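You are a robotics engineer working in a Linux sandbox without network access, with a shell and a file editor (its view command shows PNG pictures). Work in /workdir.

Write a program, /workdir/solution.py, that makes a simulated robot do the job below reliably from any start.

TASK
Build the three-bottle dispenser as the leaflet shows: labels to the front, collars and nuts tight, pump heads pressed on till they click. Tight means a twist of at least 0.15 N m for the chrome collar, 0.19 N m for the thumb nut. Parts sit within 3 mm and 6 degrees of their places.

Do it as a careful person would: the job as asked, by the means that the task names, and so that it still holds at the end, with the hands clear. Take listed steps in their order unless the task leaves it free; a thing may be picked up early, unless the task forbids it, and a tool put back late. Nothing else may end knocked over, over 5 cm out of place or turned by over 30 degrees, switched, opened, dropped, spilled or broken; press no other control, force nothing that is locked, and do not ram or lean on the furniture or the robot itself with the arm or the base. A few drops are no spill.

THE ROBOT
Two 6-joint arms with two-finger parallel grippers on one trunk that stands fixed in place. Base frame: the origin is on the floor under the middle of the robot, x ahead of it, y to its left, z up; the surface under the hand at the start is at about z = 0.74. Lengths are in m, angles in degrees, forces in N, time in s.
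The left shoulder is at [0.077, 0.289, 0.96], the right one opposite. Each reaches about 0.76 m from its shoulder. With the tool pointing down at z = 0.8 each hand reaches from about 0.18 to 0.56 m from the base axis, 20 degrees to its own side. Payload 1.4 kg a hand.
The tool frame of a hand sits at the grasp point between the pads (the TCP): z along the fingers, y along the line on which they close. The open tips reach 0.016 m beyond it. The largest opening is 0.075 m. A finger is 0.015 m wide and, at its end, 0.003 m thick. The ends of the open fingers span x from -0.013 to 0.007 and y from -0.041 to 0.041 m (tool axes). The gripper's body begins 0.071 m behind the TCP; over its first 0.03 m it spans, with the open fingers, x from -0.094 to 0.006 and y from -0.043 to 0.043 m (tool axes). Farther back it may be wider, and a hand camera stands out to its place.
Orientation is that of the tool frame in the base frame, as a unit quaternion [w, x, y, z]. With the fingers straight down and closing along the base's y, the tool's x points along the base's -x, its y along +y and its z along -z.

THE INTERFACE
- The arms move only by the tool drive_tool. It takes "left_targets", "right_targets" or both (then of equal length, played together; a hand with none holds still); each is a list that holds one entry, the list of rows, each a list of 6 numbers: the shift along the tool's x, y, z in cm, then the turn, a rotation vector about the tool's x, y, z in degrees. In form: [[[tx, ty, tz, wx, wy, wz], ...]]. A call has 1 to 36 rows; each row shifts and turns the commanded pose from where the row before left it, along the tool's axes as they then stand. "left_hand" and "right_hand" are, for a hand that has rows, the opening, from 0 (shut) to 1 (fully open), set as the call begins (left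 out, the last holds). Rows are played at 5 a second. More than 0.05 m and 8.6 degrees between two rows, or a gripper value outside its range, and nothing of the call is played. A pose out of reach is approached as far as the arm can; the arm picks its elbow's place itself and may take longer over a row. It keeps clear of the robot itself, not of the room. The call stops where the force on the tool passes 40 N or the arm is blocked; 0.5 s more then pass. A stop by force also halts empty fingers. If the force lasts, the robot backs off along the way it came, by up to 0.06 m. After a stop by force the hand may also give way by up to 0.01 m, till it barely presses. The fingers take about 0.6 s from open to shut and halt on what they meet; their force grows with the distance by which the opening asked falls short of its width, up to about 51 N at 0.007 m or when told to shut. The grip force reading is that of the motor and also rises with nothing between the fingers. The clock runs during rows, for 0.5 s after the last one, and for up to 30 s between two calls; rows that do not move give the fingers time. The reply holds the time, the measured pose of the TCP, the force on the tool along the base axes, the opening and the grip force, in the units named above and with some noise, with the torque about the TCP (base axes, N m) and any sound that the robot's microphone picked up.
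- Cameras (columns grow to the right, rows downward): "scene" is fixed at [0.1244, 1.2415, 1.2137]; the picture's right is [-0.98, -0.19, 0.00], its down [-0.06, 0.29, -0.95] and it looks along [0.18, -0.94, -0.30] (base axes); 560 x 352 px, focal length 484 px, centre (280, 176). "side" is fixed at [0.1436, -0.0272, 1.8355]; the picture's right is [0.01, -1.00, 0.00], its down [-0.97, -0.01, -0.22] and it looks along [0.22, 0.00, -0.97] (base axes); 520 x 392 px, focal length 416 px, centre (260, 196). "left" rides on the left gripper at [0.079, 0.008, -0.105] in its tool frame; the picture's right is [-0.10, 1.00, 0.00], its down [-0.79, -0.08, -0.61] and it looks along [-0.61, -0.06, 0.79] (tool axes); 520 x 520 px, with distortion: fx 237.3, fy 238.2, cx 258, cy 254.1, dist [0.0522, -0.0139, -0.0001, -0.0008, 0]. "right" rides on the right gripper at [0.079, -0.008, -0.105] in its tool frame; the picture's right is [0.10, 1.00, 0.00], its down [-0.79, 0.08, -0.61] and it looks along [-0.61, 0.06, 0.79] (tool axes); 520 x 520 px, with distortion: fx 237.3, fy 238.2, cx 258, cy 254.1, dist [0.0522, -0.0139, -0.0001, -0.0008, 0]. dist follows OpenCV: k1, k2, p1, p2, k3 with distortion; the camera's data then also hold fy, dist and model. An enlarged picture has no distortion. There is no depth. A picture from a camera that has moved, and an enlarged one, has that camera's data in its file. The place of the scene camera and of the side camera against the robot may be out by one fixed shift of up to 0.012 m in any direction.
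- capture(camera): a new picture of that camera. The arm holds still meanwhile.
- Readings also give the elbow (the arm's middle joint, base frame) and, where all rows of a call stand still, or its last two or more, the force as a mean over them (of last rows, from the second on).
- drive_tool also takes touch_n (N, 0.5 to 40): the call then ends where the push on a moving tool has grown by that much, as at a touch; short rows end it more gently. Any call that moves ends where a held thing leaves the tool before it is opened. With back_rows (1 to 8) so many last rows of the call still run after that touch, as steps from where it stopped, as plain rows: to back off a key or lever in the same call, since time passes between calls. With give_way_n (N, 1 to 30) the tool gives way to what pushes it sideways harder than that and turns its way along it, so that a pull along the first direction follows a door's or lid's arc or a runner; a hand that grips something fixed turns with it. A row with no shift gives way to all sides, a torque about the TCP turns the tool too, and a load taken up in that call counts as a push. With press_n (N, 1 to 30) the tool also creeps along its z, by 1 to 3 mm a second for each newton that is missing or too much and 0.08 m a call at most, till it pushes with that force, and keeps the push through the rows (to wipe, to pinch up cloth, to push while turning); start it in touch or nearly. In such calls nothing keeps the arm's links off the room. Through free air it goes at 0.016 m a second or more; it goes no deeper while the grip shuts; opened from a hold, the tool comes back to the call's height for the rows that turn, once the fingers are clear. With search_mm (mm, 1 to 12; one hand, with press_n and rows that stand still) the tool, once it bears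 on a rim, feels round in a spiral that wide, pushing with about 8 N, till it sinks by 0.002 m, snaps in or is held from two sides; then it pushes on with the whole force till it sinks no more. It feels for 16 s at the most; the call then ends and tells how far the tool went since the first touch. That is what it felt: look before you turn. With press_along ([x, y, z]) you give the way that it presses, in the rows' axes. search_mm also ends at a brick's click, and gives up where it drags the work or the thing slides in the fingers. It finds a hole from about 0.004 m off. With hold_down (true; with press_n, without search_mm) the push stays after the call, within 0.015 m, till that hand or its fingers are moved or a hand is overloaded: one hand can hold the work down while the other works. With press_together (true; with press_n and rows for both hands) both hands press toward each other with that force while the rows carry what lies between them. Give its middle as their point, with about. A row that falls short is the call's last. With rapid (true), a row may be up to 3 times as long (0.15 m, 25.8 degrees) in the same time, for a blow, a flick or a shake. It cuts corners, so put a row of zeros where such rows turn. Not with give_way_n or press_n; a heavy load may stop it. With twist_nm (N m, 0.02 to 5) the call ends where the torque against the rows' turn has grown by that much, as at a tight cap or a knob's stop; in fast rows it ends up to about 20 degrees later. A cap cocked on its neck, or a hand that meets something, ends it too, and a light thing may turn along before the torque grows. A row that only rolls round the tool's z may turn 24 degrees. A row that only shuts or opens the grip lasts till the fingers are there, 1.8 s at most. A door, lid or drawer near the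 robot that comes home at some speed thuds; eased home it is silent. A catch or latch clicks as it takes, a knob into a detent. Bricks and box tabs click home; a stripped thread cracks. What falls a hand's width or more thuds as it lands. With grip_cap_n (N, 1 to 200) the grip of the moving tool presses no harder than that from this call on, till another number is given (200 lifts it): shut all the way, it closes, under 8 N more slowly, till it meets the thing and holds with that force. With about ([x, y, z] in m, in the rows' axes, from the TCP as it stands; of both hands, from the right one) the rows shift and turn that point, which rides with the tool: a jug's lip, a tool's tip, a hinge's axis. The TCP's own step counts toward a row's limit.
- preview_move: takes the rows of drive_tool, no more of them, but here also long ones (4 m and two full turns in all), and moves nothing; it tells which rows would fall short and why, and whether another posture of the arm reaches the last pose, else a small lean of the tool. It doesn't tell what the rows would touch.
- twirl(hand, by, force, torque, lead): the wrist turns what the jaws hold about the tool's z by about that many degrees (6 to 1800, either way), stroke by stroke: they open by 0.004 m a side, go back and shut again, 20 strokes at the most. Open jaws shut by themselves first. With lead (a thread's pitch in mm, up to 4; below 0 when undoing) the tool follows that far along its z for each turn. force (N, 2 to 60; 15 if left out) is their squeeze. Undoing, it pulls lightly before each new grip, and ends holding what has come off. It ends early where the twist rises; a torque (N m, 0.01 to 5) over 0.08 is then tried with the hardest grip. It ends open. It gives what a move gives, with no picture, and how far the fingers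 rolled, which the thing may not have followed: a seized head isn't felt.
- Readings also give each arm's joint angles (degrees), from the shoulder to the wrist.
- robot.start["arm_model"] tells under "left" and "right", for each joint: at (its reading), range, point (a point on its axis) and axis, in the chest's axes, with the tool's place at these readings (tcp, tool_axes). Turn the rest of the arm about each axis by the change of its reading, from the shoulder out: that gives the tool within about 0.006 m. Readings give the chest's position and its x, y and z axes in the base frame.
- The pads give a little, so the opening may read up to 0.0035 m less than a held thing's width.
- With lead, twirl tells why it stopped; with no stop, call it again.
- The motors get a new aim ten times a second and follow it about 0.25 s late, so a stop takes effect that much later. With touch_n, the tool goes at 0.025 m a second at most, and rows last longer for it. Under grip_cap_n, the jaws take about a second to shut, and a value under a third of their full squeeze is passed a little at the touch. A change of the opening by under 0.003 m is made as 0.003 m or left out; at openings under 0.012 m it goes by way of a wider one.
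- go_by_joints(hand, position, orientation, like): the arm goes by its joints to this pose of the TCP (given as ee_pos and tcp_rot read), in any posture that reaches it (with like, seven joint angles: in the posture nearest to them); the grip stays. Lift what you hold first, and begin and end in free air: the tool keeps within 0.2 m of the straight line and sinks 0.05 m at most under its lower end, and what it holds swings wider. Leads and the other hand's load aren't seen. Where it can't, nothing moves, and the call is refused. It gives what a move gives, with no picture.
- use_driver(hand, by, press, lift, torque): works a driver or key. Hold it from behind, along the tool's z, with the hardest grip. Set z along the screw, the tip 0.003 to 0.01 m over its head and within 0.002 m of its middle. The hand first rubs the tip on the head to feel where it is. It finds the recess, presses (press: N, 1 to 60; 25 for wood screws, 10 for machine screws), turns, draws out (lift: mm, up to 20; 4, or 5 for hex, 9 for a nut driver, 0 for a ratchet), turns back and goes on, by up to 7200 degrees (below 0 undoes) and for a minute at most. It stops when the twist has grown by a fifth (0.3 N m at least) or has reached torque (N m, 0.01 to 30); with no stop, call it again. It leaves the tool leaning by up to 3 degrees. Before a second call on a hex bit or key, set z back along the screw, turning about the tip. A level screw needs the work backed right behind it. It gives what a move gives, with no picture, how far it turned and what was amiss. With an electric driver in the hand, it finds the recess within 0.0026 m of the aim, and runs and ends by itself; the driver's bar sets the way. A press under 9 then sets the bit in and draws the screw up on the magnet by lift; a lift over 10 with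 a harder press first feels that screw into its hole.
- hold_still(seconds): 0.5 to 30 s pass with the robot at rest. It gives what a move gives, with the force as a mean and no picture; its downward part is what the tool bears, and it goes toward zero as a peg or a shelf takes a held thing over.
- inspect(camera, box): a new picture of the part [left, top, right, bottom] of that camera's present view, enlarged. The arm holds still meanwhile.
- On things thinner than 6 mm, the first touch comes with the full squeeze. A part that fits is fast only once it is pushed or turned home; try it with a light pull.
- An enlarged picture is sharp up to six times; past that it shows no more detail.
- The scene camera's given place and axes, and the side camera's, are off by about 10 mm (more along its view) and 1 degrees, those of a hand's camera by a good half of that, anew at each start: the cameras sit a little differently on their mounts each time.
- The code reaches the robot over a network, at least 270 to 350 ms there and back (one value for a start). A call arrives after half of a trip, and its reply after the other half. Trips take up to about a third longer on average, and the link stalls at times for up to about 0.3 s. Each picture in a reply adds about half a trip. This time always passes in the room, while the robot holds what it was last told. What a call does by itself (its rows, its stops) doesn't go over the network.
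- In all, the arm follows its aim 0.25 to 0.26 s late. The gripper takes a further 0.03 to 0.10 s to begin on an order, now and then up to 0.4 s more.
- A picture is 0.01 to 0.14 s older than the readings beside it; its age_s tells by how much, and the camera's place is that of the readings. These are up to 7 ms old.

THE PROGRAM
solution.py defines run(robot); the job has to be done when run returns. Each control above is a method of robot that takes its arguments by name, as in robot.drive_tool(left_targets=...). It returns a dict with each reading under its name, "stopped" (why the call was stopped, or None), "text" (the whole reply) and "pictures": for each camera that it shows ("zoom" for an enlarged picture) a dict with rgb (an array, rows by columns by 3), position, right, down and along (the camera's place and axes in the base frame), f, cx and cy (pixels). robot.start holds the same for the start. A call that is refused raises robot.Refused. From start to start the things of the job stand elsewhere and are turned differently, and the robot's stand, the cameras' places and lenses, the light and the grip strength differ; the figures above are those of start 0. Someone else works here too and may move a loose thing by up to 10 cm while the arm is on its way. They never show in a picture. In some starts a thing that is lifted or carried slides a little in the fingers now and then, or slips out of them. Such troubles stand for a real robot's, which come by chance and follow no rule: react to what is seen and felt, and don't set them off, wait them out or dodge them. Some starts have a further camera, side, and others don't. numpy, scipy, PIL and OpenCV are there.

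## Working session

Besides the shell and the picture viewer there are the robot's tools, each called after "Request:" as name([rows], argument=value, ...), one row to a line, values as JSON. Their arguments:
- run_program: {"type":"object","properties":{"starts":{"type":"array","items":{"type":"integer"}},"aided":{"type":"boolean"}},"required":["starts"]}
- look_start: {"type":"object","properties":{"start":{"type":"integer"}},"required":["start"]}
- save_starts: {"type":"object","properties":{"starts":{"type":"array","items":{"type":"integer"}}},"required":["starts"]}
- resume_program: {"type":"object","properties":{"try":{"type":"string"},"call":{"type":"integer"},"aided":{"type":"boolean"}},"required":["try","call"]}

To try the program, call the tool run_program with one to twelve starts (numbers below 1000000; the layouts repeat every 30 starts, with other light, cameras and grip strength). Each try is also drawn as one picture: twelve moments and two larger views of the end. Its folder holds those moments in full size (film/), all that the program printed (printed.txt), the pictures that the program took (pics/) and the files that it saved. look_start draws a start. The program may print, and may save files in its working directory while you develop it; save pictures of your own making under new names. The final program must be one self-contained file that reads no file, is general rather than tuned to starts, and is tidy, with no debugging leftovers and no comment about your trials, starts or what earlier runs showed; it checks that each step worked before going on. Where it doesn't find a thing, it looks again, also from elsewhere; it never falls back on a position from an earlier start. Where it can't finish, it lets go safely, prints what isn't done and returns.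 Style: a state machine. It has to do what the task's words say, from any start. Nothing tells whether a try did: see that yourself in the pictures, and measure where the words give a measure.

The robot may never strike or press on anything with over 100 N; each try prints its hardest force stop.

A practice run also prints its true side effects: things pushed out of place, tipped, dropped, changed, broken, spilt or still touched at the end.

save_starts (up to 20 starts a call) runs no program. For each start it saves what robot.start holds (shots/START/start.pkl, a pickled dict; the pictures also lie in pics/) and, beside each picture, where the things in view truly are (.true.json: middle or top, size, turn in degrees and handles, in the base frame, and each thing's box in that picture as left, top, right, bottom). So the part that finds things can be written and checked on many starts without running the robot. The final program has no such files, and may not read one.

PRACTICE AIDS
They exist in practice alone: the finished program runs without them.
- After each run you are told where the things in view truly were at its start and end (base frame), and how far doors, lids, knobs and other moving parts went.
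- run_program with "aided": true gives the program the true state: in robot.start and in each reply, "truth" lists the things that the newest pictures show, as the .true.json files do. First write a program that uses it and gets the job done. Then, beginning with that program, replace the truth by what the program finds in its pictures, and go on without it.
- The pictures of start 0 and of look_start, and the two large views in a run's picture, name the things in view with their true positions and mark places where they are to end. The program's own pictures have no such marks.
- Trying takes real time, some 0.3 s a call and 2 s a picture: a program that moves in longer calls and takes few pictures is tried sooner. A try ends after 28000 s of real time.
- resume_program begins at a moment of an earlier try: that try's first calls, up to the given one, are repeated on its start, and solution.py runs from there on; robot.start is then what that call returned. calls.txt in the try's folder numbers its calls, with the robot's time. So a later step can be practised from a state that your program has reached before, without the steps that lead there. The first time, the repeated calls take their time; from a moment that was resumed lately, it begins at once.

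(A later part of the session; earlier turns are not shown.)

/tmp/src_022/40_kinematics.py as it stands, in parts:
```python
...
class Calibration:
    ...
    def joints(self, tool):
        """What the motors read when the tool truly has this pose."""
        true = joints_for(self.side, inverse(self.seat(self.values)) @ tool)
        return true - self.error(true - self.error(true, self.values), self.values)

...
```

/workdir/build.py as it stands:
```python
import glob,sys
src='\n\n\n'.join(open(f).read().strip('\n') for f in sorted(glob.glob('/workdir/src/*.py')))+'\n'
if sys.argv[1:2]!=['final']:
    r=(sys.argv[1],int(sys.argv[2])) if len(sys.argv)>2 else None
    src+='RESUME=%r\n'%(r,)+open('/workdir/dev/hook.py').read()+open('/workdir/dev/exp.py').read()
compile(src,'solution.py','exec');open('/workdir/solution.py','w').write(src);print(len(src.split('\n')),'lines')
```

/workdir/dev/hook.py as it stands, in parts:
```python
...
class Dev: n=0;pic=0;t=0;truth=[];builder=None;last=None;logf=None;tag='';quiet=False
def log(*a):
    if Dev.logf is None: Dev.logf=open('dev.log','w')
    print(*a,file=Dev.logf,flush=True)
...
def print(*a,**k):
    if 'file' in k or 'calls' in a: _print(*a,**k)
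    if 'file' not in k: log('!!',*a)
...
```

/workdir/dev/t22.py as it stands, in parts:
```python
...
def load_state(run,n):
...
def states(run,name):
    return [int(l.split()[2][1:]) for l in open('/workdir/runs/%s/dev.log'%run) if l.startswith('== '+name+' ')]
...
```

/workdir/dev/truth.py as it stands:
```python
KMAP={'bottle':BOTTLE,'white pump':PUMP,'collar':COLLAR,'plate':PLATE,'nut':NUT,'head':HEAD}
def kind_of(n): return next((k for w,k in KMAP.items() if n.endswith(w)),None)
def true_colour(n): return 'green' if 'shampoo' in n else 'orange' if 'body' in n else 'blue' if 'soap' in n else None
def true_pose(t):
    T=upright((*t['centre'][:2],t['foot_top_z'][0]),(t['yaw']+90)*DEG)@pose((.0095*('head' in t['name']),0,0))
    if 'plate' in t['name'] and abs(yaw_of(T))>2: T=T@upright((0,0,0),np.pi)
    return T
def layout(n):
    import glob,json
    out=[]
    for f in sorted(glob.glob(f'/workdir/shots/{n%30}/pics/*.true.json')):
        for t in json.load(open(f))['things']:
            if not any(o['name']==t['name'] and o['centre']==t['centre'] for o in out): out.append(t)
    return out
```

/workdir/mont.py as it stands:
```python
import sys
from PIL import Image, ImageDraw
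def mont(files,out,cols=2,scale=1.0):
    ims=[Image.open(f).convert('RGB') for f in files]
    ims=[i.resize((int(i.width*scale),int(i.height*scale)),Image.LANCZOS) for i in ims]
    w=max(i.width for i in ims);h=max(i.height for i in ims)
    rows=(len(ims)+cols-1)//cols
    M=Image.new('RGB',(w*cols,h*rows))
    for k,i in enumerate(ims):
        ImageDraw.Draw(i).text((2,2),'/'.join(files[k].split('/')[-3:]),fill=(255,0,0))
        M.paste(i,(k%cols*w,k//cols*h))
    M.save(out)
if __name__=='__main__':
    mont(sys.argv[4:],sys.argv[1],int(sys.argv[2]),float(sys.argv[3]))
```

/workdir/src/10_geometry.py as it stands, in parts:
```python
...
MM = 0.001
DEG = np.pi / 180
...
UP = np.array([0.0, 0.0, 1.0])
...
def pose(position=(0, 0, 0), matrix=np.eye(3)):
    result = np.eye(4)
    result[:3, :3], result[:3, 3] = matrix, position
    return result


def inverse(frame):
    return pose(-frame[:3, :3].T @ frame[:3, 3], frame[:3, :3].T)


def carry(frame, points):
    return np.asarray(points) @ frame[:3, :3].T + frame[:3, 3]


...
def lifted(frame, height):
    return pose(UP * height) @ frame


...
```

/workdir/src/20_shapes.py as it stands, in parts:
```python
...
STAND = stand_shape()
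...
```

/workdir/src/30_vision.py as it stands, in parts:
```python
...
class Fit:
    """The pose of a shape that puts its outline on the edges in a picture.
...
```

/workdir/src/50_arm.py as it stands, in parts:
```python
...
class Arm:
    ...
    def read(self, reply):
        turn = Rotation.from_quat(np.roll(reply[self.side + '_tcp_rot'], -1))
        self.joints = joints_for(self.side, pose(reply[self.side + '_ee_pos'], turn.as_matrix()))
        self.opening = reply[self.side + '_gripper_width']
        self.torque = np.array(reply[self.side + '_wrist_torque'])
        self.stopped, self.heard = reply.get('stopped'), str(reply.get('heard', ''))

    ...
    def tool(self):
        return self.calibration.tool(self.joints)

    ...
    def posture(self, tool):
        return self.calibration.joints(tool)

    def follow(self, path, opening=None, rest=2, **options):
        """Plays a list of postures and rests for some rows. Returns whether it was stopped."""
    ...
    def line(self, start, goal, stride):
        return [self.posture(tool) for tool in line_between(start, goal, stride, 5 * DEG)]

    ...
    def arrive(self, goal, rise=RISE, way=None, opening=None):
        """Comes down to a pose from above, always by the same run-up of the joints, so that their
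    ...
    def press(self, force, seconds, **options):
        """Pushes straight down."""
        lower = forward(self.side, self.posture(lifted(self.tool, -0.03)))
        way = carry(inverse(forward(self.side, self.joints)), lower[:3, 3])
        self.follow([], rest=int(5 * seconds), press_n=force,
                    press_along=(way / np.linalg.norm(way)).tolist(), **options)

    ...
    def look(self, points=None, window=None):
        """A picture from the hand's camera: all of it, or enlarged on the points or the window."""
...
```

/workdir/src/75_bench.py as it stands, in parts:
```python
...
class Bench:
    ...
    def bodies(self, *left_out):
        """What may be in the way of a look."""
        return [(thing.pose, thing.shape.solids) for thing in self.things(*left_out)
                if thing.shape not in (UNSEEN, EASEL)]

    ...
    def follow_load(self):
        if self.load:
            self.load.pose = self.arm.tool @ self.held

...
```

```bash
cd /workdir && awk '/== preview/{f=1} f' runs/023_start12/dev.log | head -62 | grep -vE "^== (grip|lift|bring|approach)" | cut -c1-200
```

```text
== preview @291 641s real715 plate 0
 #292 649s r n29 [ 209.2 -318.9 -222. ] open=1 F [ 0.1 -0.5  0.2] T [0.01, 0.0, -0.01] w74.9 f0   
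 #293 656s l n29 [-238.7 -184.6   98.2] open=0.853 F [ 0.  -0.   0.9] T [0.01, 0.02, 0.03] w64.0 f0   
  v294 STAND q0.90 n144 sh0.51 d [-0.2  0.7 -0.   0.1  0.  -0. ] at [-0.2  0.6 -0. ] tilt0.1 yaw-0.6 
 #295 662s l n22 [314.4 108.2  76.1] open=0.853 F [-0.7  0.1  1.1] T [0.02, 0.02, 0.0] w64.0 f0   
  v296 plate q0.84 n189 sh0.84 d [ 0.6 -0.8 -1.   0.   0.   0. ] at [113.  299.1  13.3] tilt0.0 yaw-1.8 vs truth [ 4.2 11.9  1.3] yaw -1 (tilt 0)
 #297 666s l n11 [ 5.  -2.2 24.5]  F [ 0.1 -0.1  0.7] T [0.02, 0.02, -0.02] w64.0 f0   
  v298 plate q0.84 n169 sh0.74 d [ 0.1 -0.1 -0.4  0.   0.   0. ] at [113.1 299.   13. ] tilt0.0 yaw-1.7 vs truth [ 4.3 11.8  1. ] yaw -1 (tilt 0)
 #299 669s l n5 [0. 0. 0.] grip=200 open=0 F [-3.2 -0.3  1. ] T [0.0, -0.07, 0.02] w49.1 f56   
 #300 670s l n5 [ -2.9  -0.3 -19. ]  F [ 0.5  0.  -2.2] T [0.02, -0.02, -0.01] w49.1 f57   
  v301 plate q0.82 n150 sh0.68 d [ 0.1  0.6  0.3 -0.3 -0.  -0. ] at [113.4 298.7  25.1] tilt0.4 yaw-1.8 vs truth [ 4.6 12.5  3.1] yaw -1 (tilt 0)
 #302 677s l n25 [-307.9 -102.9  -61.4]  F [ 0.7 -0.8  0.5] T [-0.07, 0.04, 0.02] w49.3 f56   
== align @302 677s real753 plate 0
  v303 plate q0.61 n121 sh0.74 d [-0.4 -0.1 -3.   0.9 -0.2 -0.4] at [ -1.8   1.5 137.3] tilt0.9 yaw-1.1 vs truth [ 0.4 -6.5  5.3] yaw -0 (tilt 2)
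 #304 680s l n4 [-1.1  1.7  1.3]  F [ 0.4 -0.5  1.2] T [0.09, 0.01, 0.04] w49.3 f57   
  v305 plate q0.63 n119 sh0.70 d [-0.1 -1.3 -0.4 -1.4  0.   0. ] at [ -1.6   0.6 134.7] tilt1.0 yaw-0.9 vs truth [-0.5 -8.4  0.7] yaw -1 (tilt 1)
 #306 682s l n4 [-0.7  1.6  0.9]  F [-2.1  1.6 -1.5] T [-0.02, -0.01, -0.02] w49.3 f57   
  v307 plate q0.60 n114 sh0.71 d [ 0.1  0.9  0.2  0.2 -0.  -0.1] at [  2.6  -2.5 135.5] tilt1.1 yaw-0.9 vs truth [-1.2 -7.6  1.5] yaw -1 (tilt 0)
 #308 684s l n4 [ 3.2 -2.5  0.3]  F [ 0.2 -0.1  0.6] T [-0.07, 0.0, -0.02] w49.3 f57   
  v309 plate q0.63 n120 sh0.70 d [ 0.1  0.3  0.3  0.1 -0.1 -0.1] at [  1.9  -2.4 134.6] tilt0.7 yaw-0.8 vs truth [-2.  -8.4  0.6] yaw -1 (tilt 0)
 #310 687s l n4 [ 2.3 -1.8  0.6]  F [ 2.4 -1.7  6. ] T [-0.14, 0.02, -0.01] w49.3 f57   
== insert @310 687s real780 plate 0
 #311 693s l n25 [0. 0. 0.] press=4 F [ 0.  -0.3  4. ] T [0.01, -0.03, -0.04] w49.3 f57   
  v312 plate q0.64 n120 sh0.69 d [-0.   0.  -0.1 -0.7 -0.1 -0. ] at [  0.7   0.6 133.7] tilt0.7 yaw-0.5 vs truth [-0.2 -7.4 -0.3] yaw -1 (tilt 0)
 #313 710s l n5 [0. 0. 0.] press=8 search=3 F [-0.3  0.3  7.6] T [-0.07, 0.01, -0.03] w49.3 f57  {'the left tool went since the first touch': [0.0007, 0.0006, -0.0002]} 
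 #314 716s l n24 [0. 0. 0.] press=4 F [-2.1  1.7  4.1] T [0.02, 0.01, -0.04] w49.3 f57   
  v315 plate q0.60 n108 sh0.67 d [ 0.  -0.7  0.2 -1.   0.1 -0.1] at [  1.1  -1.1 133.8] tilt0.7 yaw-0.3 vs truth [ -0.8 -10.2  -0.2] yaw -0 (tilt 1)
 #316 719s l n5 [0. 0. 0.] press=1 F [-1.7  1.6  1.5] T [-0.02, -0.03, -0.02] w49.3 f57   
 #317 721s l n6 [ -1.5  -0.2 -11.9]  F [-2.1  1.4 -1.4] T [-0.03, -0.04, 0.03] w49.3 f57   
== align @317 721s real910 plate 0
  v318 plate q0.61 n109 sh0.67 d [ 0.   0.3  0.6 -1.  -0.2 -0.2] at [  3.9  -2.3 145.4] tilt1.1 yaw-0.4 vs truth [-1.  -9.4  2.4] yaw -0 (tilt 1)
 #319 723s l n4 [ 2.2 -3.7  0.6]  F [-1.1  0.9 -1.5] T [-0.07, 0.03, 0.02] w49.3 f57   
  v320 plate q0.66 n118 sh0.67 d [-0.   0.3 -0.1 -0.  -0.   0. ] at [  0.7  -0.9 144.5] tilt0.5 yaw-0.5 vs truth [-1.2 -9.   1.5] yaw -0 (tilt 1)
 #321 725s l n4 [ 0.9 -0.7  0.9]  F [ 1.  -0.2 -0.5] T [-0.05, -0.01, 0.01] w49.3 f56   
  v322 plate q0.64 n115 sh0.67 d [-0.  -1.  -0.2 -0.1 -0.   0. ] at [ -1.   -1.2 142.8] tilt0.2 yaw-0.6 vs truth [-0.8 -9.2  2.8] yaw -1 (tilt 1)
 #323 728s l n4 [1.3 0.9 0.9]  F [ 0.1 -0.1 -0.6] T [-0.01, 0.01, 0.01] w49.3 f56   
  v324 plate q0.66 n118 sh0.66 d [-0.   0.1  0.1 -0.1 -0.   0. ] at [ -0.7   0.4 142.2] tilt0.2 yaw-0.5 vs truth [-0.5 -7.6  2.2] yaw -0 (tilt 2)
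== insert @324 728s real924 plate 0
 #325 735s l n27 [0. 0. 0.] press=4 F [-0.2 -0.2  3.3] T [0.0, -0.03, -0.02] w49.3 f57   
  v326 plate q0.65 n117 sh0.66 d [ 0.3  1.   0.7 -0.4  0.  -0.2] at [ -1.7   3.1 134.6] tilt0.3 yaw-0.6 vs truth [-0.5 -6.9  1.6] yaw -1 (tilt 1)
 #327 741s l n25 [0. 0. 0.] press=4 F [-0.8  0.3  4.1] T [-0.09, 0.01, -0.01] w49.3 f57   
  v328 plate q0.63 n114 sh0.67 d [-0.  -2.  -0.1  0.2  0.1 -0. ] at [  0.1   0.9 134.6] tilt0.0 yaw-0.6 vs truth [ 0.3 -9.1  0.6] yaw -1 (tilt 1)
 #329 759s l n5 [0. 0. 0.] press=8 search=3 F [0.  0.1 7.6] T [-0.14, -0.01, -0.01] w49.3 f57  {'the left tool went since the first touch': [0.0005, 0.0006, -0.0003]} 
 #330 765s l n24 [0. 0. 0.] press=4 F [-0.8  0.7  4.2] T [0.06, 0.04, -0.02] w49.3 f57   
  v331 plate q0.64 n114 sh0.66 d [-0.2 -0.9 -0.3 -1.4  0.   0.2] at [  0.4  -1.3 134.1] tilt0.8 yaw-0.5 vs truth [ -1.5 -11.3   0.1] yaw -1 (tilt 1)
 #332 768s l n5 [0. 0. 0.] press=1 F [-1.1  1.   0.5] T [0.05, 0.06, 0.03] w49.3 f57   
 #333 770s l n6 [ -1.1  -0.2 -11.9]  F [-2.6  2.1 -1.2] T [0.0, 0.01, 0.02] w49.3 f57   
== align @333 770s real1089 plate 0
  v334 plate q0.62 n110 sh0.66 d [-0.  -0.5  0.3  0.1 -0.2 -0. ] at [  3.   -4.3 145.2] tilt1.1 yaw-0.5 vs truth [ -0.9 -11.3   2.2] yaw -1 (tilt 1)
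 #335 772s l n4 [ 4.1 -3.   0.5]  F [ 0.4 -0.3 -1.4] T [-0.02, 0.01, 0.0] w49.3 f57   
  v336 plate q0.61 n108 sh0.66 d [ 0.2 -2.3  0.7  0.3 -0.2 -0.1] at [ -1.5  -3.3 142. ] tilt0.4 yaw-0.7 vs truth [ -1.4 -14.3   3. ] yaw -1 (tilt 2)
 #337 775s l n4 [3.4 1.3 0.7]  F [ 2.  -1.7 -1. ] T [0.0, 0.06, 0.03] w49.3 f57   
  v338 plate q0.62 n109 sh0.65 d [ 0.  -1.1 -0.   0.1  0.  -0. ] at [ -1.8  -1.4 140.3] tilt0.8 yaw-0.5 vs truth [  0.4 -13.4   4.3] yaw -0 (tilt 2)
 #339 777s l n4 [1.6 1.6 1. ]  F [ 2.3 -1.8 -0.9] T [-0.05, 0.04, 0.02] w49.3 f57   
  v340 plate q0.61 n109 sh0.66 d [-0.   0.2 -0.3  0.1 -0.  -0. ] at [ -0.9   0.4 139.2] tilt0.1 yaw-0.3 vs truth [  0.3 -13.6   3.2] yaw -0 (tilt 1)
 #341 779s l n4 [-0.4  1.   1. ]  F [ 0.1 -0.1 -1.4] T [-0.04, 0.0, 0.01] w49.3 f56   
== insert @341 779s real1106 plate 0
 #342 786s l n27 [0. 0. 0.] press=4 F [ 0.  -0.6  3.4] T [0.03, 0.0, 0.0] w49.3 f57   
```

```bash
cd /workdir && awk '/== align .* head 0/{f=1} f' runs/023_start8/dev.log | head -36 | grep -v STAND | cut -c1-200; grep -E "== approach.*nut" runs/023_start6/dev.log
```

```text
== align @379 802s real896 head 0
  v381 head q0.91 n99 sh0.77 d [-0.2 -0.1  0.2  0.  -0.1  0. ] at [  1.3  -1.5 142.8] tilt0.4 yaw2.3 vs truth [ 3.4 11.4  1.8] yaw 2 (tilt 2)
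  v381 pump q0.98 n57 sh0.29 d [ 1.1 -1.  -0.1  0.   0.   0. ] at [ 1.  -1.  35.9] tilt0.0 yaw2.2 vs truth [ 4.5 12.8 -0.1] yaw 0 (tilt 0)
== insert @381 802s real900 head 0
 #382 806s r n14 [0. 0. 0.] press=4 F [-0.7 -0.9  4.5] T [-0.01, 0.07, 0.05] w24.5 f53   
  v383 head q0.89 n98 sh0.77 d [-0.1 -0.   0.  -0.1  0.1 -0. ] at [  5.5   0.4 134.1] tilt0.9 yaw2.1 vs truth [ 3.4 11.4  0.1] yaw 2 (tilt 1)
 #384 810s r n11 [0. 0. 0.] press=4 F [-1.3 -1.1  4.3] T [0.02, -0.01, 0.02] w24.5 f53   
  v385 head q0.86 n95 sh0.77 d [-0.  -0.1  0.   0.   0.1 -0.1] at [  5.9   1.5 134.8] tilt1.0 yaw2.1 vs truth [ 2.8 11.5  0.8] yaw 2 (tilt 1)
 #386 828s r n5 [0. 0. 0.] press=8 search=3 F [-1.5 -0.8  8.5] T [0.0, 0.04, 0.01] w24.5 f53  {'the right tool went since the first touch': [0.0003, -0.0001, -0.0001]} 
 #387 831s r n10 [0. 0. 0.] press=4 F [-1.  -0.1  5.9] T [0.01, 0.04, 0.0] w24.5 f53   
  v388 head q0.87 n97 sh0.78 d [-0.  -0.   0.  -0.3  0.9 -0. ] at [  7.8  -2.8 133.6] tilt1.1 yaw1.5 vs truth [ 4.9  9.3 -0.4] yaw 1 (tilt 1)
 #389 834s r n5 [0. 0. 0.] press=1 F [-1.6 -1.   3. ] T [0.03, 0.0, 0.03] w24.5 f53   
 #390 836s r n6 [ -5.6   0.1 -10.6]  F [-1.9 -1.5 -0.5] T [0.01, -0.02, 0.01] w24.5 f54   
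== align @390 836s real1020 head 0
  v392 head q0.86 n96 sh0.78 d [ 0.   0.  -0.   0.   0.1 -0.1] at [  1.4  -5.5 144.6] tilt0.9 yaw1.5 vs truth [ 3.5 11.5  1.6] yaw 3 (tilt 2)
  v392 pump q0.97 n58 sh0.30 d [ 1.1 -0.5 -0.1  0.   0.   0. ] at [ 1.1 -0.5 35.9] tilt0.0 yaw2.2 vs truth [ 4.6 12.3 -0.1] yaw 0 (tilt 0)
 #393 838s r n4 [-1.3  4.4  2. ]  F [1.8 1.3 0.1] T [0.0, 0.03, -0.02] w24.5 f53   
  v395 head q0.87 n97 sh0.78 d [-0.1 -0.1  0.1  0.1 -0.1 -0.1] at [ -1.   -5.5 139.3] tilt0.9 yaw1.7 vs truth [ 3.2 11.3  2.3] yaw 2 (tilt 3)
  v395 pump q0.98 n40 sh0.20 d [ 1.  -0.3  0.   0.   0.   0. ] at [ 1.  -0.4 36. ] tilt0.0 yaw2.2 vs truth [ 4.4 12.5  0. ] yaw 0 (tilt 0)
 #396 841s r n4 [-3.   3.3  2.9]  F [-0.2 -0.1  0.2] T [-0.02, 0.03, -0.03] w24.5 f53   
  v398 head q0.88 n98 sh0.78 d [ 0.  0. -0. -0. -0. -0.] at [  1.    0.5 141.4] tilt0.3 yaw2.1 vs truth [ 2.9 11.3  1.4] yaw 2 (tilt 1)
  v398 pump q0.98 n55 sh0.27 d [ 0.9 -0.4 -0.1  0.   0.   0. ] at [ 0.9 -0.4 35.9] tilt0.0 yaw2.2 vs truth [ 4.4 12.5 -0.1] yaw 0 (tilt 0)
 #399 844s r n4 [ 0.8 -0.7  0.6]  F [0.2 0.2 0.3] T [0.01, 0.06, 0.01] w24.5 f53   
  v401 head q0.88 n98 sh0.78 d [-0. -0.  0.  0.  0.  0.] at [  1.3   0.6 141.3] tilt0.4 yaw2.2 vs truth [ 3.3 11.4  1.3] yaw 2 (tilt 1)
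  v401 pump q0.98 n55 sh0.27 d [ 1.  -0.4 -0.1  0.   0.   0. ] at [ 1.  -0.4 35.9] tilt0.0 yaw2.2 vs truth [ 4.4 12.4 -0.1] yaw 0 (tilt 0)
 #402 847s r n4 [ 1.1 -0.7  0.5]  F [-2.3 -1.9 -0.5] T [0.02, -0.01, -0.02] w24.5 f53   
== insert @402 847s real1056 head 0
 #403 851s r n13 [0. 0. 0.] press=4 F [-1.3 -1.   5.2] T [0.01, 0.09, 0.01] w24.5 f53   
  v404 head q0.87 n97 sh0.78 d [ 0.   0.  -0.  -0.1  0.3 -0.1] at [  5.4   2.  133.9] tilt0.9 yaw2.3 vs truth [ 3.3 11.  -0.1] yaw 2 (tilt 1)
 #405 854s r n11 [0. 0. 0.] press=4 F [-1.5 -1.2  4.7] T [-0.05, 0.07, -0.01] w24.5 f53   
  v406 head q0.85 n92 sh0.76 d [ 0.1  0.  -0.  -0.   0.1 -0. ] at [  6.5   3.1 133.7] tilt1.1 yaw2.3 vs truth [ 3.3 11.2 -0.3] yaw 2 (tilt 0)
== approach @332 699s real815 nut 116 left pitch/roll [42.  0.] az-90 seat cost7.1
== approach @339 721s real831 nut 116 left pitch/roll [42.  0.] az-90 seat cost6.9
== approach @350 762s real862 nut 116 left pitch/roll [42.  0.] az-90 seat cost6.9
```

```bash
cd /workdir && python3 mont.py pics/m.png 4 0.75 runs/023_start12/v/0301.jpg runs/023_start12/v/0303.jpg runs/023_start8/v/0381.jpg runs/023_start8/v/0383.jpg runs/023_start8/v/0388.jpg runs/023_start8/v/0401.jpg runs/023_start8/v/0404.jpg runs/023_start8/v/0406.jpg; grep "collar q" runs/023_start12/dev.log | tail -1 | cut -c1-150
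```

```text
  v288 collar q0.94 n60 sh0.58 d [-0.1 -0.2  0.1 -0.6  0.3 -0.1] at [  0.2 -61.1  98.9] tilt0.5 yaw74.8 vs truth [-1.3 12.9 -2.1] yaw 0 (tilt 0)
```

View /workdir/pics/m.png

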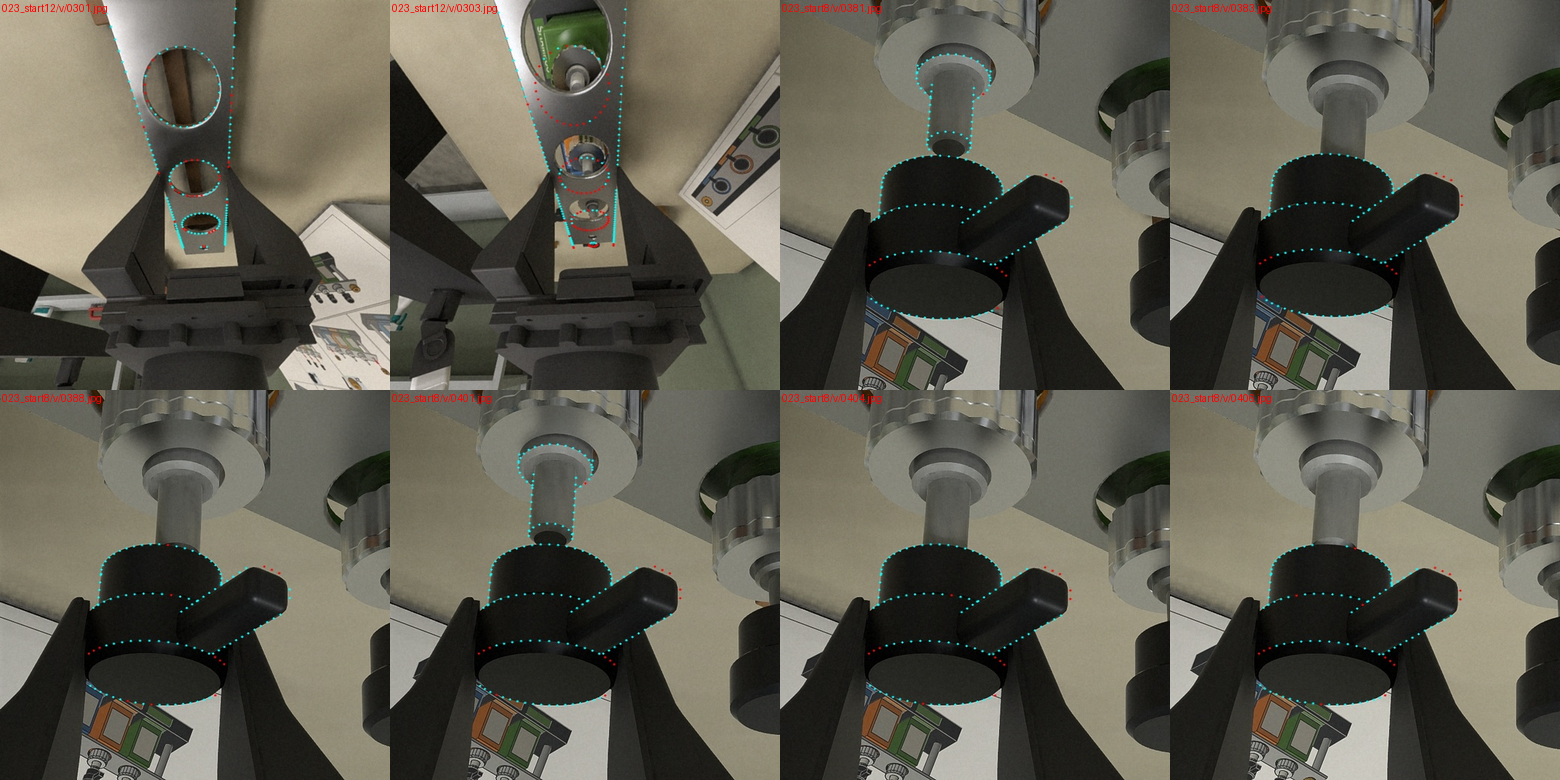

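```bash
cd /workdir && cat > dev/exp.py <<'E'
def experiment(b):
    a=b.arm;Dev.quiet=True;np.set_printoptions(precision=2)
    def seen():
        v=a.look();b.follow_load()
        f=Fit(v,STAND,b.stand.pose,np.repeat([3*MM,.5*DEG],3),b.bodies(b.stand))
        cam=b.stand.pose@inverse(f.pose)@v.pose
        return a.posture(cam@inverse(v.pose)@a.tool),f.quality
    home=a.tool;a.arrive(lifted(home,.035));q0=a.joints.copy();t0=seen()[0];c=np.zeros(6);a.aim=q0
    for d in [1]*7+[-1]*14+[1]*14+[-1]*7:
        c=c+d*.15*DEG*np.array([1,1,-1,1,1,1]);a.follow([q0+c],rest=2);r=a.joints.copy();t,q=seen()
        log('STEP',round(c[0]/DEG,2),'read',(r-q0)/DEG,'later',(a.joints-r)/DEG,'true',(t-t0)/DEG,'%.2f'%q)
    for rep in range(2):
        a.aim=a.joints;a.arrive(lifted(home,.05));T0=a.tool;q0=a.joints.copy()
        for i in range(4):
            a.press(4,.4);log('FREE',(a.tool-T0)[:3,3]/MM,(a.joints-q0)/DEG,'ideal',(a.posture(lifted(T0,(a.tool-T0)[2,3]))-q0)/DEG)
            if a.tool[2,3]<home[2,3]+.015: break
    a.aim=a.joints;a.arrive(home);T0=a.tool;q0=a.joints.copy()
    for i in range(9):
        a.follow(a.line(a.calibration.tool(a.aim),lifted(T0,-.002*(i+1)),.01),rest=2);log('DOWN',2*(i+1),(a.tool-T0)[:3,3]/MM,(a.joints-q0)/DEG,(a.aim-q0)/DEG)
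    return True
E
python3 build.py 023_start8 379
```

```text
1939 lines
```

Request:
resume_program(try="023_start8", call=379, aided=true)

```text
start 8: the program ran to its end; ended at 923 s after 106 calls; force stops 0; side effects: hk disp head2 is still touched; picture: runs/024_start8/film.png
truly, at the start (base frame, m): square shampoo bottle middle [0.341, 0.284, 0.789], turned -66.0 degrees; white pump middle [0.6, -0.202, 0.795], turned -90.0 degrees; square body wash bottle middle [0.345, 0.494, 0.789], turned 120.0 degrees; white pump middle [0.6, -0.25, 0.795], turned -90.0 degrees; square hand soap bottle middle [0.387, 0.14, 0.789], turned 4.0 degrees; white pump middle [0.6, -0.298, 0.795], turned -90.0 degrees; locking plate middle [0.58, 0.35, 0.754], turned -90.0 degrees; chrome collar middle [0.623, -0.064, 0.747], turned -69.0 degrees; pump head middle [0.419, -0.165, 0.75], turned -96.0 degrees; chrome collar middle [0.509, -0.217, 0.747], turned -83.0 degrees; pump head middle [0.436, -0.23, 0.75], turned -82.0 degrees; chrome collar middle [0.488, -0.304, 0.747], turned 132.0 degrees; pump head middle [0.419, -0.302, 0.75], turned -80.0 degrees; thumb nut middle [0.315, -0.144, 0.747], turned -115.0 degrees; thumb nut middle [0.354, -0.27, 0.747], turned -81.0 degrees; dispenser stand middle [0.47, 0.05, 0.795], turned -90.0 degrees
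truly, at the end (base frame, m): square shampoo bottle middle [0.47, 0.112, 0.795], turned -90.0 degrees; white pump middle [0.472, 0.05, 0.825], turned -42.0 degrees; square body wash bottle middle [0.471, 0.05, 0.795], turned -90.0 degrees; white pump middle [0.498, -0.113, 0.759], turned -59.0 degrees; square hand soap bottle middle [0.47, -0.012, 0.795], turned -90.0 degrees; white pump middle [0.47, 0.112, 0.825], turned -86.0 degrees; locking plate middle [0.47, 0.049, 0.834], turned -90.0 degrees; chrome collar middle [0.623, -0.064, 0.747], turned -69.0 degrees; pump head middle [0.46, 0.112, 0.881], turned -88.0 degrees; chrome collar middle [0.47, 0.112, 0.848], turned -35.0 degrees; pump head middle [0.436, -0.23, 0.75], turned -82.0 degrees; chrome collar middle [0.471, 0.05, 0.848], turned 179.0 degrees; pump head middle [0.466, 0.053, 0.884], turned -90.0 degrees; thumb nut middle [0.47, 0.166, 0.85], turned -103.0 degrees; thumb nut middle [0.47, -0.066, 0.85], turned 12.0 degrees; dispenser stand middle [0.47, 0.05, 0.795], turned -90.0 degrees
calls 485 time 923.1 real 196
```

```bash
cd /workdir && grep -E "^STEP" runs/024_start8/dev.log | sed -E 's/later \[[^]]*\]//' | cut -c1-125; grep -E "^(FREE|DOWN)" runs/024_start8/dev.log | cut -c1-170
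```

```text
STEP 0.15 read [ 0.1  -0.08  0.6  -0.37  0.1   0.09]  true [ 0.07 -0.21  0.9  -0.54  0.06  0.03] 0.69
STEP 0.3 read [ 0.27 -0.3   1.2  -0.77  0.05  0.15]  true [ 0.29 -0.46  1.6  -1.04  0.16  0.19] 0.68
STEP 0.45 read [ 0.32  0.06 -0.27 -0.57  0.08  0.1 ]  true [ 0.26  0.48 -1.37  0.14  0.04  0.16] 0.70
STEP 0.6 read [ 0.55  0.47 -0.83 -0.3   0.47  0.61]  true [ 0.52  1.03 -2.19  0.63  0.46  0.56] 0.65
STEP 0.75 read [ 0.71  0.44 -0.77 -0.31  0.54  0.75]  true [ 0.6   0.99 -2.08  0.55  0.42  0.74] 0.67
STEP 0.9 read [ 0.86  0.48 -0.82 -0.24  0.66  0.65]  true [ 0.84  1.01 -2.12  0.57  0.65  0.71] 0.66
STEP 1.05 read [ 1.04  0.9  -1.26  0.    0.98  1.13]  true [ 1.1   0.84 -1.39  0.1   1.11  1.2 ] 0.64
STEP 0.9 read [ 0.97  0.89 -1.28  0.03  0.97  1.18]  true [ 1.1   0.81 -1.46  0.2   1.12  1.18] 0.67
STEP 0.75 read [ 0.83  1.03 -1.64  0.31  1.04  1.17]  true [ 1.09  1.2  -2.27  0.74  1.09  1.18] 0.67
STEP 0.6 read [ 0.54  0.78 -1.21  0.05  0.87  1.15]  true [ 0.71  1.79 -3.36  1.46  0.84  1.16] 0.63
STEP 0.45 read [ 0.5   0.58 -0.26  0.25  0.9   1.08]  true [ 0.89  0.22  0.49 -0.26  1.14  1.21] 0.70
STEP 0.3 read [0.46 0.39 0.   0.07 0.96 1.14]  true [ 0.87 -0.1   0.98 -0.55  1.19  1.23] 0.68
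STEP 0.15 read [ 0.21  0.17  0.14 -0.01  0.82  1.03]  true [ 0.53 -0.26  1.09 -0.72  1.04  1.09] 0.67
STEP -0.0 read [ 0.11  0.19  0.13 -0.03  0.78  0.94]  true [ 0.42 -0.28  1.08 -0.7   1.06  0.97] 0.66
STEP -0.15 read [ 0.06  0.12  0.   -0.11  0.74  0.86]  true [ 0.37 -0.01  0.34 -0.36  0.97  0.9 ] 0.65
STEP -0.3 read [-0.23 -0.02  0.03 -0.32  0.5   0.61]  true [ 0.09  0.28 -0.56  0.07  0.73  0.71] 0.66
STEP -0.45 read [-0.35 -0.22  0.52 -0.38  0.39  0.67]  true [-0.07  0.25 -0.34  0.17  0.53  0.72] 0.68
STEP -0.6 read [-0.49 -0.85  1.64 -1.18  0.23  0.16]  true [-0.27 -0.52  1.09 -0.81  0.26  0.27] 0.66
STEP -0.75 read [-0.83 -0.96  1.61 -1.26 -0.06 -0.01]  true [-0.57 -0.44  0.66 -0.69  0.07  0.08] 0.67
STEP -0.9 read [-0.98 -0.89  1.25 -1.33 -0.04  0.05]  true [-0.85  0.02 -0.46 -0.17 -0.19 -0.06] 0.65
STEP -1.05 read [-1.03 -0.82  0.74 -1.27 -0.04 -0.04]  true [-0.78 -0.28 -0.41 -0.5  -0.04 -0.02] 0.63
STEP -0.9 read [-0.93 -0.77  0.47 -1.25 -0.18 -0.06]  true [-0.94  0.36 -1.88  0.3  -0.29 -0.04] 0.63
STEP -0.75 read [-0.85 -0.9   1.13 -1.4  -0.2  -0.04]  true [-0.84 -0.05 -0.61 -0.25 -0.15 -0.08] 0.62
STEP -0.6 read [-0.7  -0.88  1.21 -1.45 -0.06 -0.04]  true [-0.82 -0.43  0.25 -0.77 -0.12 -0.03] 0.66
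STEP -0.45 read [-0.68 -0.85  1.22 -1.39 -0.09 -0.01]  true [-0.82 -0.16 -0.19 -0.43 -0.14 -0.08] 0.65
STEP -0.3 read [-0.45 -0.33 -0.33 -0.99  0.    0.  ]  true [-0.47  0.02 -1.29 -0.4  -0.   -0.09] 0.61
STEP -0.15 read [-0.4  -0.6   0.71 -1.27 -0.08  0.  ]  true [-0.5   0.26 -1.13 -0.07 -0.13 -0.06] 0.61
STEP -0.0 read [-0.36 -0.49  0.57 -1.14 -0.13 -0.06]  true [-0.28 -0.39  0.23 -0.92  0.09 -0.01] 0.65
STEP 0.15 read [-0.09 -0.32  0.51 -0.93  0.08  0.06]  true [-0.2   0.15 -0.6  -0.2  -0.1  -0.02] 0.62
STEP 0.3 read [ 0.16 -0.31  0.32 -1.07  0.27 -0.01]  true [ 0.14  0.04 -0.64 -0.43  0.29  0.02] 0.62
STEP 0.45 read [ 0.39 -0.07 -0.14 -0.93  0.43  0.19]  true [ 0.38  0.04 -0.58 -0.65  0.44  0.25] 0.66
STEP 0.6 read [ 0.45  0.52 -1.08 -0.06  0.47  0.28]  true [ 0.33  1.29 -2.87  1.13  0.31  0.19] 0.64
STEP 0.75 read [ 0.64  0.7  -1.28  0.04  0.39  0.39]  true [ 0.63  0.86 -1.86  0.4   0.45  0.36] 0.65
STEP 0.9 read [ 0.81  0.66 -1.23  0.02  0.77  0.69]  true [ 0.77  0.85 -1.81  0.36  0.76  0.73] 0.66
STEP 1.05 read [ 0.96  0.62 -0.58 -0.04  0.85  0.87]  true [ 1.02  0.43 -0.43 -0.1   0.97  0.94] 0.69
STEP 0.9 read [ 0.82  0.85 -1.36  0.24  0.81  0.84]  true [ 0.87  1.56 -3.05  1.39  0.73  0.9 ] 0.62
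STEP 0.75 read [ 0.76  0.66 -1.02 -0.02  0.85  0.88]  true [ 1.11  0.23 -0.44 -0.34  1.12  0.97] 0.68
STEP 0.6 read [ 0.69  0.85 -1.43  0.35  0.9   0.92]  true [ 1.04  0.65 -1.27  0.23  1.01  0.96] 0.68
STEP 0.45 read [ 0.44  0.41  0.28 -0.19  0.75  0.91]  true [ 0.85  0.19  0.75 -0.45  1.03  0.98] 0.67
STEP 0.3 read [ 0.42  0.45 -0.04 -0.12  0.83  0.87]  true [ 0.77  0.34  0.23 -0.24  1.01  0.96] 0.65
STEP 0.15 read [ 0.24  0.57 -0.6   0.06  0.77  0.81]  true [ 0.53  0.74 -0.93  0.28  0.88  0.93] 0.69
STEP -0.0 read [ 0.02  0.37 -0.3  -0.11  0.6   0.74]  true [ 0.2   0.84 -1.13  0.46  0.67  0.85] 0.67
FREE [-0.12  0.45 -4.12] [ 0.05 -0.25  1.4  -1.15  0.02  0.05] ideal [ 0.   -0.34  1.55 -1.22  0.    0.  ]
FREE [-0.4  -0.23 -9.12] [ 0.02 -0.86  3.64 -2.78  0.01  0.02] ideal [ 0.01 -0.68  3.32 -2.64  0.    0.  ]
FREE [ -0.12   0.24 -13.03] [ 0.04 -0.88  4.58 -3.69  0.02  0.04] ideal [ 0.01 -0.91  4.62 -3.71  0.    0.01]
FREE [  0.27   0.19 -17.84] [ 0.01 -1.02  5.92 -4.9   0.01  0.01] ideal [ 0.02 -1.14  6.13 -4.99  0.    0.01]
FREE [ 0.2   0.16 -5.03] [ 0.02 -0.05  1.22 -1.02  0.07  0.01] ideal [ 0.   -0.42  1.92 -1.5   0.    0.  ]
FREE [ -0.2   -0.02 -10.03] [ 0.04 -0.59  3.33 -2.59  0.08  0.03] ideal [ 0.01 -0.77  3.7  -2.93  0.    0.  ]
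FREE [ -0.37  -0.91 -15.95] [-0.03 -1.    5.39 -4.12  0.    0.01] ideal [ 0.02 -1.1   5.65 -4.54  0.    0.01]
FREE [  0.01  -0.34 -20.56] [-0.01 -0.97  6.39 -5.14  0.01  0.03] ideal [ 0.02 -1.31  7.06 -5.75  0.    0.01]
DOWN 2 [ 1.3  -0.07 -0.39] [-0.12  0.06  0.04 -0.28 -0.09 -0.03] [ 0.    0.01  0.43 -0.44  0.    0.  ]
DOWN 4 [ 1.25  0.93 -0.59] [-0.06  0.07  0.1  -0.5  -0.12  0.04] [ 0.    0.03  0.86 -0.89  0.    0.  ]
DOWN 6 [ 0.56  0.47 -3.48] [-0.04 -0.15  1.16 -1.33 -0.11  0.06] [ 0.01  0.05  1.27 -1.32  0.    0.01]
DOWN 8 [ 1.63  0.79 -4.76] [-0.06 -0.08  1.38 -1.83 -0.03  0.01] [ 0.01  0.08  1.68 -1.76  0.    0.01]
DOWN 10 [ 1.35  0.44 -7.56] [-0.08 -0.05  1.94 -2.32 -0.08  0.  ] [ 0.01  0.11  2.08 -2.19  0.01  0.01]
DOWN 12 [ 1.42  0.94 -8.06] [-0.03 -0.05  2.07 -2.56 -0.01  0.04] [ 0.01  0.15  2.47 -2.62  0.01  0.01]
DOWN 14 [ 1.69  1.13 -8.72] [-0.02 -0.38  2.93 -3.46  0.02 -0.01] [ 0.01  0.18  2.86 -3.04  0.01  0.01]
DOWN 16 [ 1.95  2.04 -9.33] [-0.   -0.18  2.73 -3.5  -0.07  0.03] [ 0.01  0.23  3.24 -3.47  0.01  0.02]
DOWN 18 [ 2.33  2.34 -9.7 ] [ 0.07 -0.22  2.94 -3.83  0.18  0.14] [ 0.02  0.28  3.61 -3.89  0.01  0.02]
```

```bash
cd /workdir && grep -E "^STEP" runs/024_start8/dev.log | grep -oE 'later \[[^]]*\]' | head -4; cat > dev/t24.py <<'E'
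exec(open('/workdir/dev/lib.py').read())
import collections
S=collections.defaultdict(list)
for run in ['021_start5']+['022_start%d'%n for n in range(6,14)]+['023_start%d'%n for n in (6,8,12,14)]:
    per=collections.defaultdict(list)
    for f in sorted(glob.glob('/workdir/runs/%s/v/*.pkl'%run)):
        d=pickle.load(open(f,'rb'))
        if d['state']!='align' or len(d['fits'])!=2 or min(x['quality'] for x in d['fits'])<.7: continue
        e=[]
        for x in d['fits']:
            c=[t for t in d['truth'] if kind_of(t['name']) and kind_of(t['name']).name==x['shape']]
            if not c: break
            t=min(c,key=lambda t:np.linalg.norm(true_pose(t)[:3,3]-x['pose'][:3,3]+(0,0,0)))
            mid=np.array([-.0095*(x['shape']=='head'),0,(t['foot_top_z'][1]-t['foot_top_z'][0])/2])
            e.append((carry(x['pose'],mid)-np.r_[t['centre'][:2],sum(t['foot_top_z'])/2])/MM)
        if len(e)<2 or np.abs(e[0]-e[1]).max()>6: continue
        s=d['fits'][0]['pose'][:3,3]-d['pose'][:3,3];u=np.r_[s[:2],0]/np.hypot(*s[:2]);r=e[0]-e[1]
        per[d['fits'][0]['shape'],round(d['fits'][1]['pose'][1,3]/.03)].append((r@u,r@np.cross(UP,u),r[2],np.arctan2(np.hypot(*s[:2]),-s[2])/DEG))
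    for k,v in per.items(): S[k[0]].append(np.mean(v,0))
for k,v in S.items():
    v=np.array(v);print(k,len(v),'along/side/z mean',v.mean(0)[:3],'sd',v.std(0)[:3])
    print('   ',' '.join('%d:%.1f'%(a[3],a[0]) for a in v[np.argsort(v[:,3])]))
E
python3 dev/t24.py
```

```text
later [-0.04 -0.16  0.27 -0.18 -0.09 -0.06]
later [ 0.02 -0.03  0.11 -0.1   0.06  0.06]
later [ 0.02 -0.17  0.26 -0.18  0.05  0.08]
later [-0.01 -0.2   0.39 -0.22  0.04 -0.  ]
pump 30 along/side/z mean [ 2.57 -0.13 -0.14] sd [1.34 0.43 0.5 ]
    28:1.5 31:1.3 32:1.7 33:2.1 36:1.2 36:1.3 36:1.6 37:1.5 37:1.8 41:-0.2 41:2.9 41:1.6 41:0.9 41:2.4 42:4.8 42:3.1 42:1.5 43:3.6 43:2.4 43:1.6 44:2.4 44:2.5 45:4.4 45:3.8 45:4.8 46:3.4 47:4.4 48:4.9 48:3.8 49:4.2
collar 34 along/side/z mean [-0.22 -0.12  0.16] sd [0.44 0.4  0.29]
    38:0.0 40:-0.4 41:-0.7 46:0.4 47:0.3 47:-0.3 52:-0.1 52:-0.3 52:-0.7 53:-0.6 54:-0.7 54:0.5 55:-0.3 59:-0.3 59:-0.2 60:-0.2 60:-0.1 60:0.5 60:-0.2 60:0.4 60:-1.2 60:-1.1 60:-0.1 60:-0.0 61:-0.2 64:-0.4 64:0.5 65:0.1 66:-0.7 66:-0.3 67:0.3 71:-0.5 71:-0.7 72:0.0
head 21 along/side/z mean [-1.22 -0.02  1.31] sd [0.68 0.38 0.69]
    37:-0.5 44:-1.4 45:-0.2 45:-0.9 45:-0.3 45:-1.2 46:-0.8 46:-0.8 46:-0.3 46:-1.0 46:-1.0 50:-0.9 51:-1.7 52:-1.2 52:-1.0 57:-2.4 58:-1.5 58:-2.0 59:-2.3 59:-1.9 59:-2.5
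```

```bash
cd /workdir && cat > dev/t25.py <<'E'
exec(open('/workdir/dev/t22.py').read().split("if __name__")[0])
import collections
S=collections.defaultdict(list)
for run in ['021_start5']+['022_start%d'%n for n in range(6,14)]+['023_start%d'%n for n in (6,8,12,14)]:
    per=collections.defaultdict(list);b=load_state(run,states(run,'choose')[0]);M=None
    for f in sorted(glob.glob('/workdir/runs/%s/v/*.pkl'%run)):
        d=pickle.load(open(f,'rb'))
        if M is None:
            c=[t for t in d['truth'] if 'stand' in t['name']]
            if c: M=b.stand.pose@inverse(true_pose(c[0]))
        if d['state'] not in('align','verify'): continue
        for i,x in enumerate(d['fits']):
            c=[t for t in d['truth'] if kind_of(t['name']) and kind_of(t['name']).name==x['shape']]
            if not c or x['quality']<.7: continue
            t=min(c,key=lambda t:np.linalg.norm(carry(M,true_pose(t)[:3,3])-x['pose'][:3,3]))
            mid=np.array([-.0095*(x['shape']=='head'),0,(t['foot_top_z'][1]-t['foot_top_z'][0])/2])
            r=(carry(x['pose'],mid)-carry(M,np.r_[t['centre'][:2],sum(t['foot_top_z'])/2]))/MM
            if np.abs(r).max()>7 or abs(carry(inverse(b.stand.pose),x['pose'][:3,3])[0])>.02: continue
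            s=x['pose'][:3,3]-d['pose'][:3,3];u=np.r_[s[:2],0]/np.hypot(*s[:2])
            per[(d['state'],x['shape'],d['fits'][0]['shape'] if i else ''),round(x['pose'][1,3]/.03)].append((r@u,r@np.cross(UP,u),r[2],np.arctan2(np.hypot(*s[:2]),-s[2])/DEG))
    for k,v in per.items(): S[k[0]].append(np.mean(v,0))
for k,v in sorted(S.items()):
    v=np.array(v);print(k,len(v),'along/side/z mean',v.mean(0)[:3],'sd',v.std(0)[:3],'slope/10deg %.2f'%(10*np.polyfit(v[:,3],v[:,0],1)[0]),'angle %.0f'%v[:,3].mean())
E
python3 dev/t25.py; sed -n 1,42p dev/dims.py | cut -c1-220
```

```text
('align', 'bottle', '') 36 along/side/z mean [-0.34 -0.07  0.19] sd [0.34 0.26 0.65] slope/10deg -0.07 angle 28
('align', 'bottle', 'pump') 30 along/side/z mean [-0.59 -0.15 -0.1 ] sd [0.61 0.36 0.06] slope/10deg -0.36 angle 27
('align', 'collar', '') 34 along/side/z mean [-0.1  -0.24  0.12] sd [0.39 0.34 0.3 ] slope/10deg 0.19 angle 58
('align', 'head', '') 21 along/side/z mean [-1.02 -0.31  1.29] sd [0.78 0.4  0.68] slope/10deg -1.13 angle 50
('align', 'nut', '') 17 along/side/z mean [-0.41 -0.12  0.06] sd [0.43 0.33 0.35] slope/10deg -0.13 angle 46
('align', 'plate', '') 9 along/side/z mean [-0.16 -0.01  1.9 ] sd [0.39 0.32 0.87] slope/10deg -1.06 angle 44
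('align', 'pump', '') 34 along/side/z mean [ 2.   -0.27 -0.27] sd [1.04 0.21 0.49] slope/10deg 1.30 angle 41
('align', 'pump', 'collar') 34 along/side/z mean [ 0.12 -0.13 -0.03] sd [0.36 0.35 0.09] slope/10deg 0.39 angle 35
('align', 'pump', 'head') 21 along/side/z mean [ 0.19 -0.29 -0.03] sd [0.46 0.36 0.07] slope/10deg -0.46 angle 30
('verify', 'bottle', '') 36 along/side/z mean [-0.38 -0.1  -0.16] sd [0.49 0.37 0.34] slope/10deg -0.47 angle 24
('verify', 'collar', '') 3 along/side/z mean [-1.32 -0.25  0.58] sd [0.35 0.19 0.03] slope/10deg -0.01 angle 51
('verify', 'head', '') 2 along/side/z mean [-0.87 -1.    1.56] sd [0.65 0.04 0.43] slope/10deg 2.05 angle 51
('verify', 'nut', '') 2 along/side/z mean [-0.56  0.04  0.42] sd [0.2  0.03 0.14] slope/10deg -0.47 angle 36
('verify', 'plate', '') 9 along/side/z mean [-0.49  0.53  1.75] sd [0.48 1.18 0.58] slope/10deg -0.83 angle 36
('verify', 'pump', '') 34 along/side/z mean [ 0.5  -0.22 -0.1 ] sd [0.36 0.32 0.33] slope/10deg -0.10 angle 36
from lib import *
import inspect
def fitdims(fn,obs,fixed=(),iters=8,g0=None,base={}):
    g={k:float(p.default) for k,p in inspect.signature(fn).parameters.items()}
    g.update(g0 or {});K=[k for k in g if k not in fixed];start=dict(g)
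    for it in range(iters):
        S=fn(**g);H=np.eye(len(K))/1.5**2;b=np.array([start[k]-g[k] for k in K])/1.5**2;fits=[]
        Sd=[fn(**{**g,k:g[k]+1e-3}) for k in K]
        for v,T,sp in obs:
            f=Fit(v,S,T,sp);fits.append(f)
            if f.quality<.2:continue
            e=f.edges(14);loose=6 if it<iters/2 else 2.5;off,ok=e.nearest(1+loose*np.median(e.noise))
            eye=carry(inverse(f.pose),v.pose[:3,3]);B=[]
            for s in Sd:
                o=s.outline(eye)[:,:3];i=np.linalg.norm(e.local[:,None]-o[None],axis=2).argmin(1);d=o[i]-e.local;d[np.linalg.norm(d,axis=1)>1e-5]=0
                B.append(((d@f.pose[:3,:3].T)*e.jacobian[:,:3]).sum(1)/1e-3)
            B=np.array(B).T;A=e.jacobian@f.spread;w=ok/e.noise**2/(1+(off/e.noise/loose)**2)**2/4
            Ai=np.linalg.inv(A.T@(w[:,None]*A)+np.eye(A.shape[1]));AB=A.T@(w[:,None]*B)
            H+=B.T@(w[:,None]*B)-AB.T@Ai@AB;b+=B.T@(w*off)-AB.T@Ai@(A.T@(w*off)-f.amounts)
        for k,d in zip(K,np.linalg.solve(H,b)):g[k]+=d
    print(fn.__name__,{k:round(float(x),2) for k,x in g.items()},'sd',np.sqrt(np.diag(np.linalg.inv(H))))
    for f in fits[:7]: print('   q%.2f'%f.quality,getattr(f,'twist',np.zeros(6))/np.r_[[MM]*3,[DEG]*3])
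    return fits
if __name__=='__main__':
    cal={}
    for h,(M,x) in pickle.load(open('cal1.pkl','rb')).items(): c=cal[h]=Calibration(h,M);c.values=x
    def mk(l):
        v=View(l['pic']);c=cal[l['cam']];q=joints_for(l['cam'],v.pose@inverse(c.mount));v.pose=c.camera(q);v.hand=hand_solids(v.pose@inverse(c.mount),.075);return v
    L=pickle.load(open('../runs/004_start0/log.pkl','rb'));L5=pickle.load(open('../runs/005_start0/log.pkl','rb'))
    TH=json.load(open('../shots/0/pics/000_side.true.json'))['things'];ims=[]
    def tp(t):return upright((*t['centre'][:2],t['foot_top_z'][0]),(t['yaw']+90)*DEG)@pose((.0095*('head' in t['name']),0,0))
    for name,fn,extra,yaw in (('bottle',bottle_shape,[],1),('nut',nut_shape,['headz','collar','head'],0),('head',head_shape,['headz'],1),('plate',plate_shape,[],.5)):
        obs=[]
        for l in [l for l in L if l['tag'].endswith(name+'z')]+[l for l in L5 if l['tag'] in extra]+([L[i] for i in(0,1,17,18,20,22,24,26,29)] if name in('bottle','plate') else []):
            v=mk(l)
            for t in TH:
                u=v.project(np.array(t['centre'])+[0,0,.03*(name=='pump')])
                if t['name'].endswith(name) and (abs(u-260)<225).all() and v.sees(np.array([t['centre']]))[0]: obs.append((v,tp(t),np.r_[2.5*MM,2.5*MM,1*MM,.3*DEG,.3*DEG,yaw*DEG]))
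        fits=fitdims(fn,obs,fixed=('w','n0','top','l'))
        for v in (obs[0][0],obs[2][0] if name=='bottle' else [o for o in obs if o[0].focal[0]>300][-1][0]): ims.append(overlay(v,[f for f in fits if f.view is v]))
    fits=fitdims(stand_shape,[(mk(l),pose((.37,.05,.74)),np.r_[[1.5*MM]*3,[.3*DEG]*3]) for l in L if l['tag'] in('stand','standz')][::2])
    save('/tmp/a.png',ims[:8],4)
```

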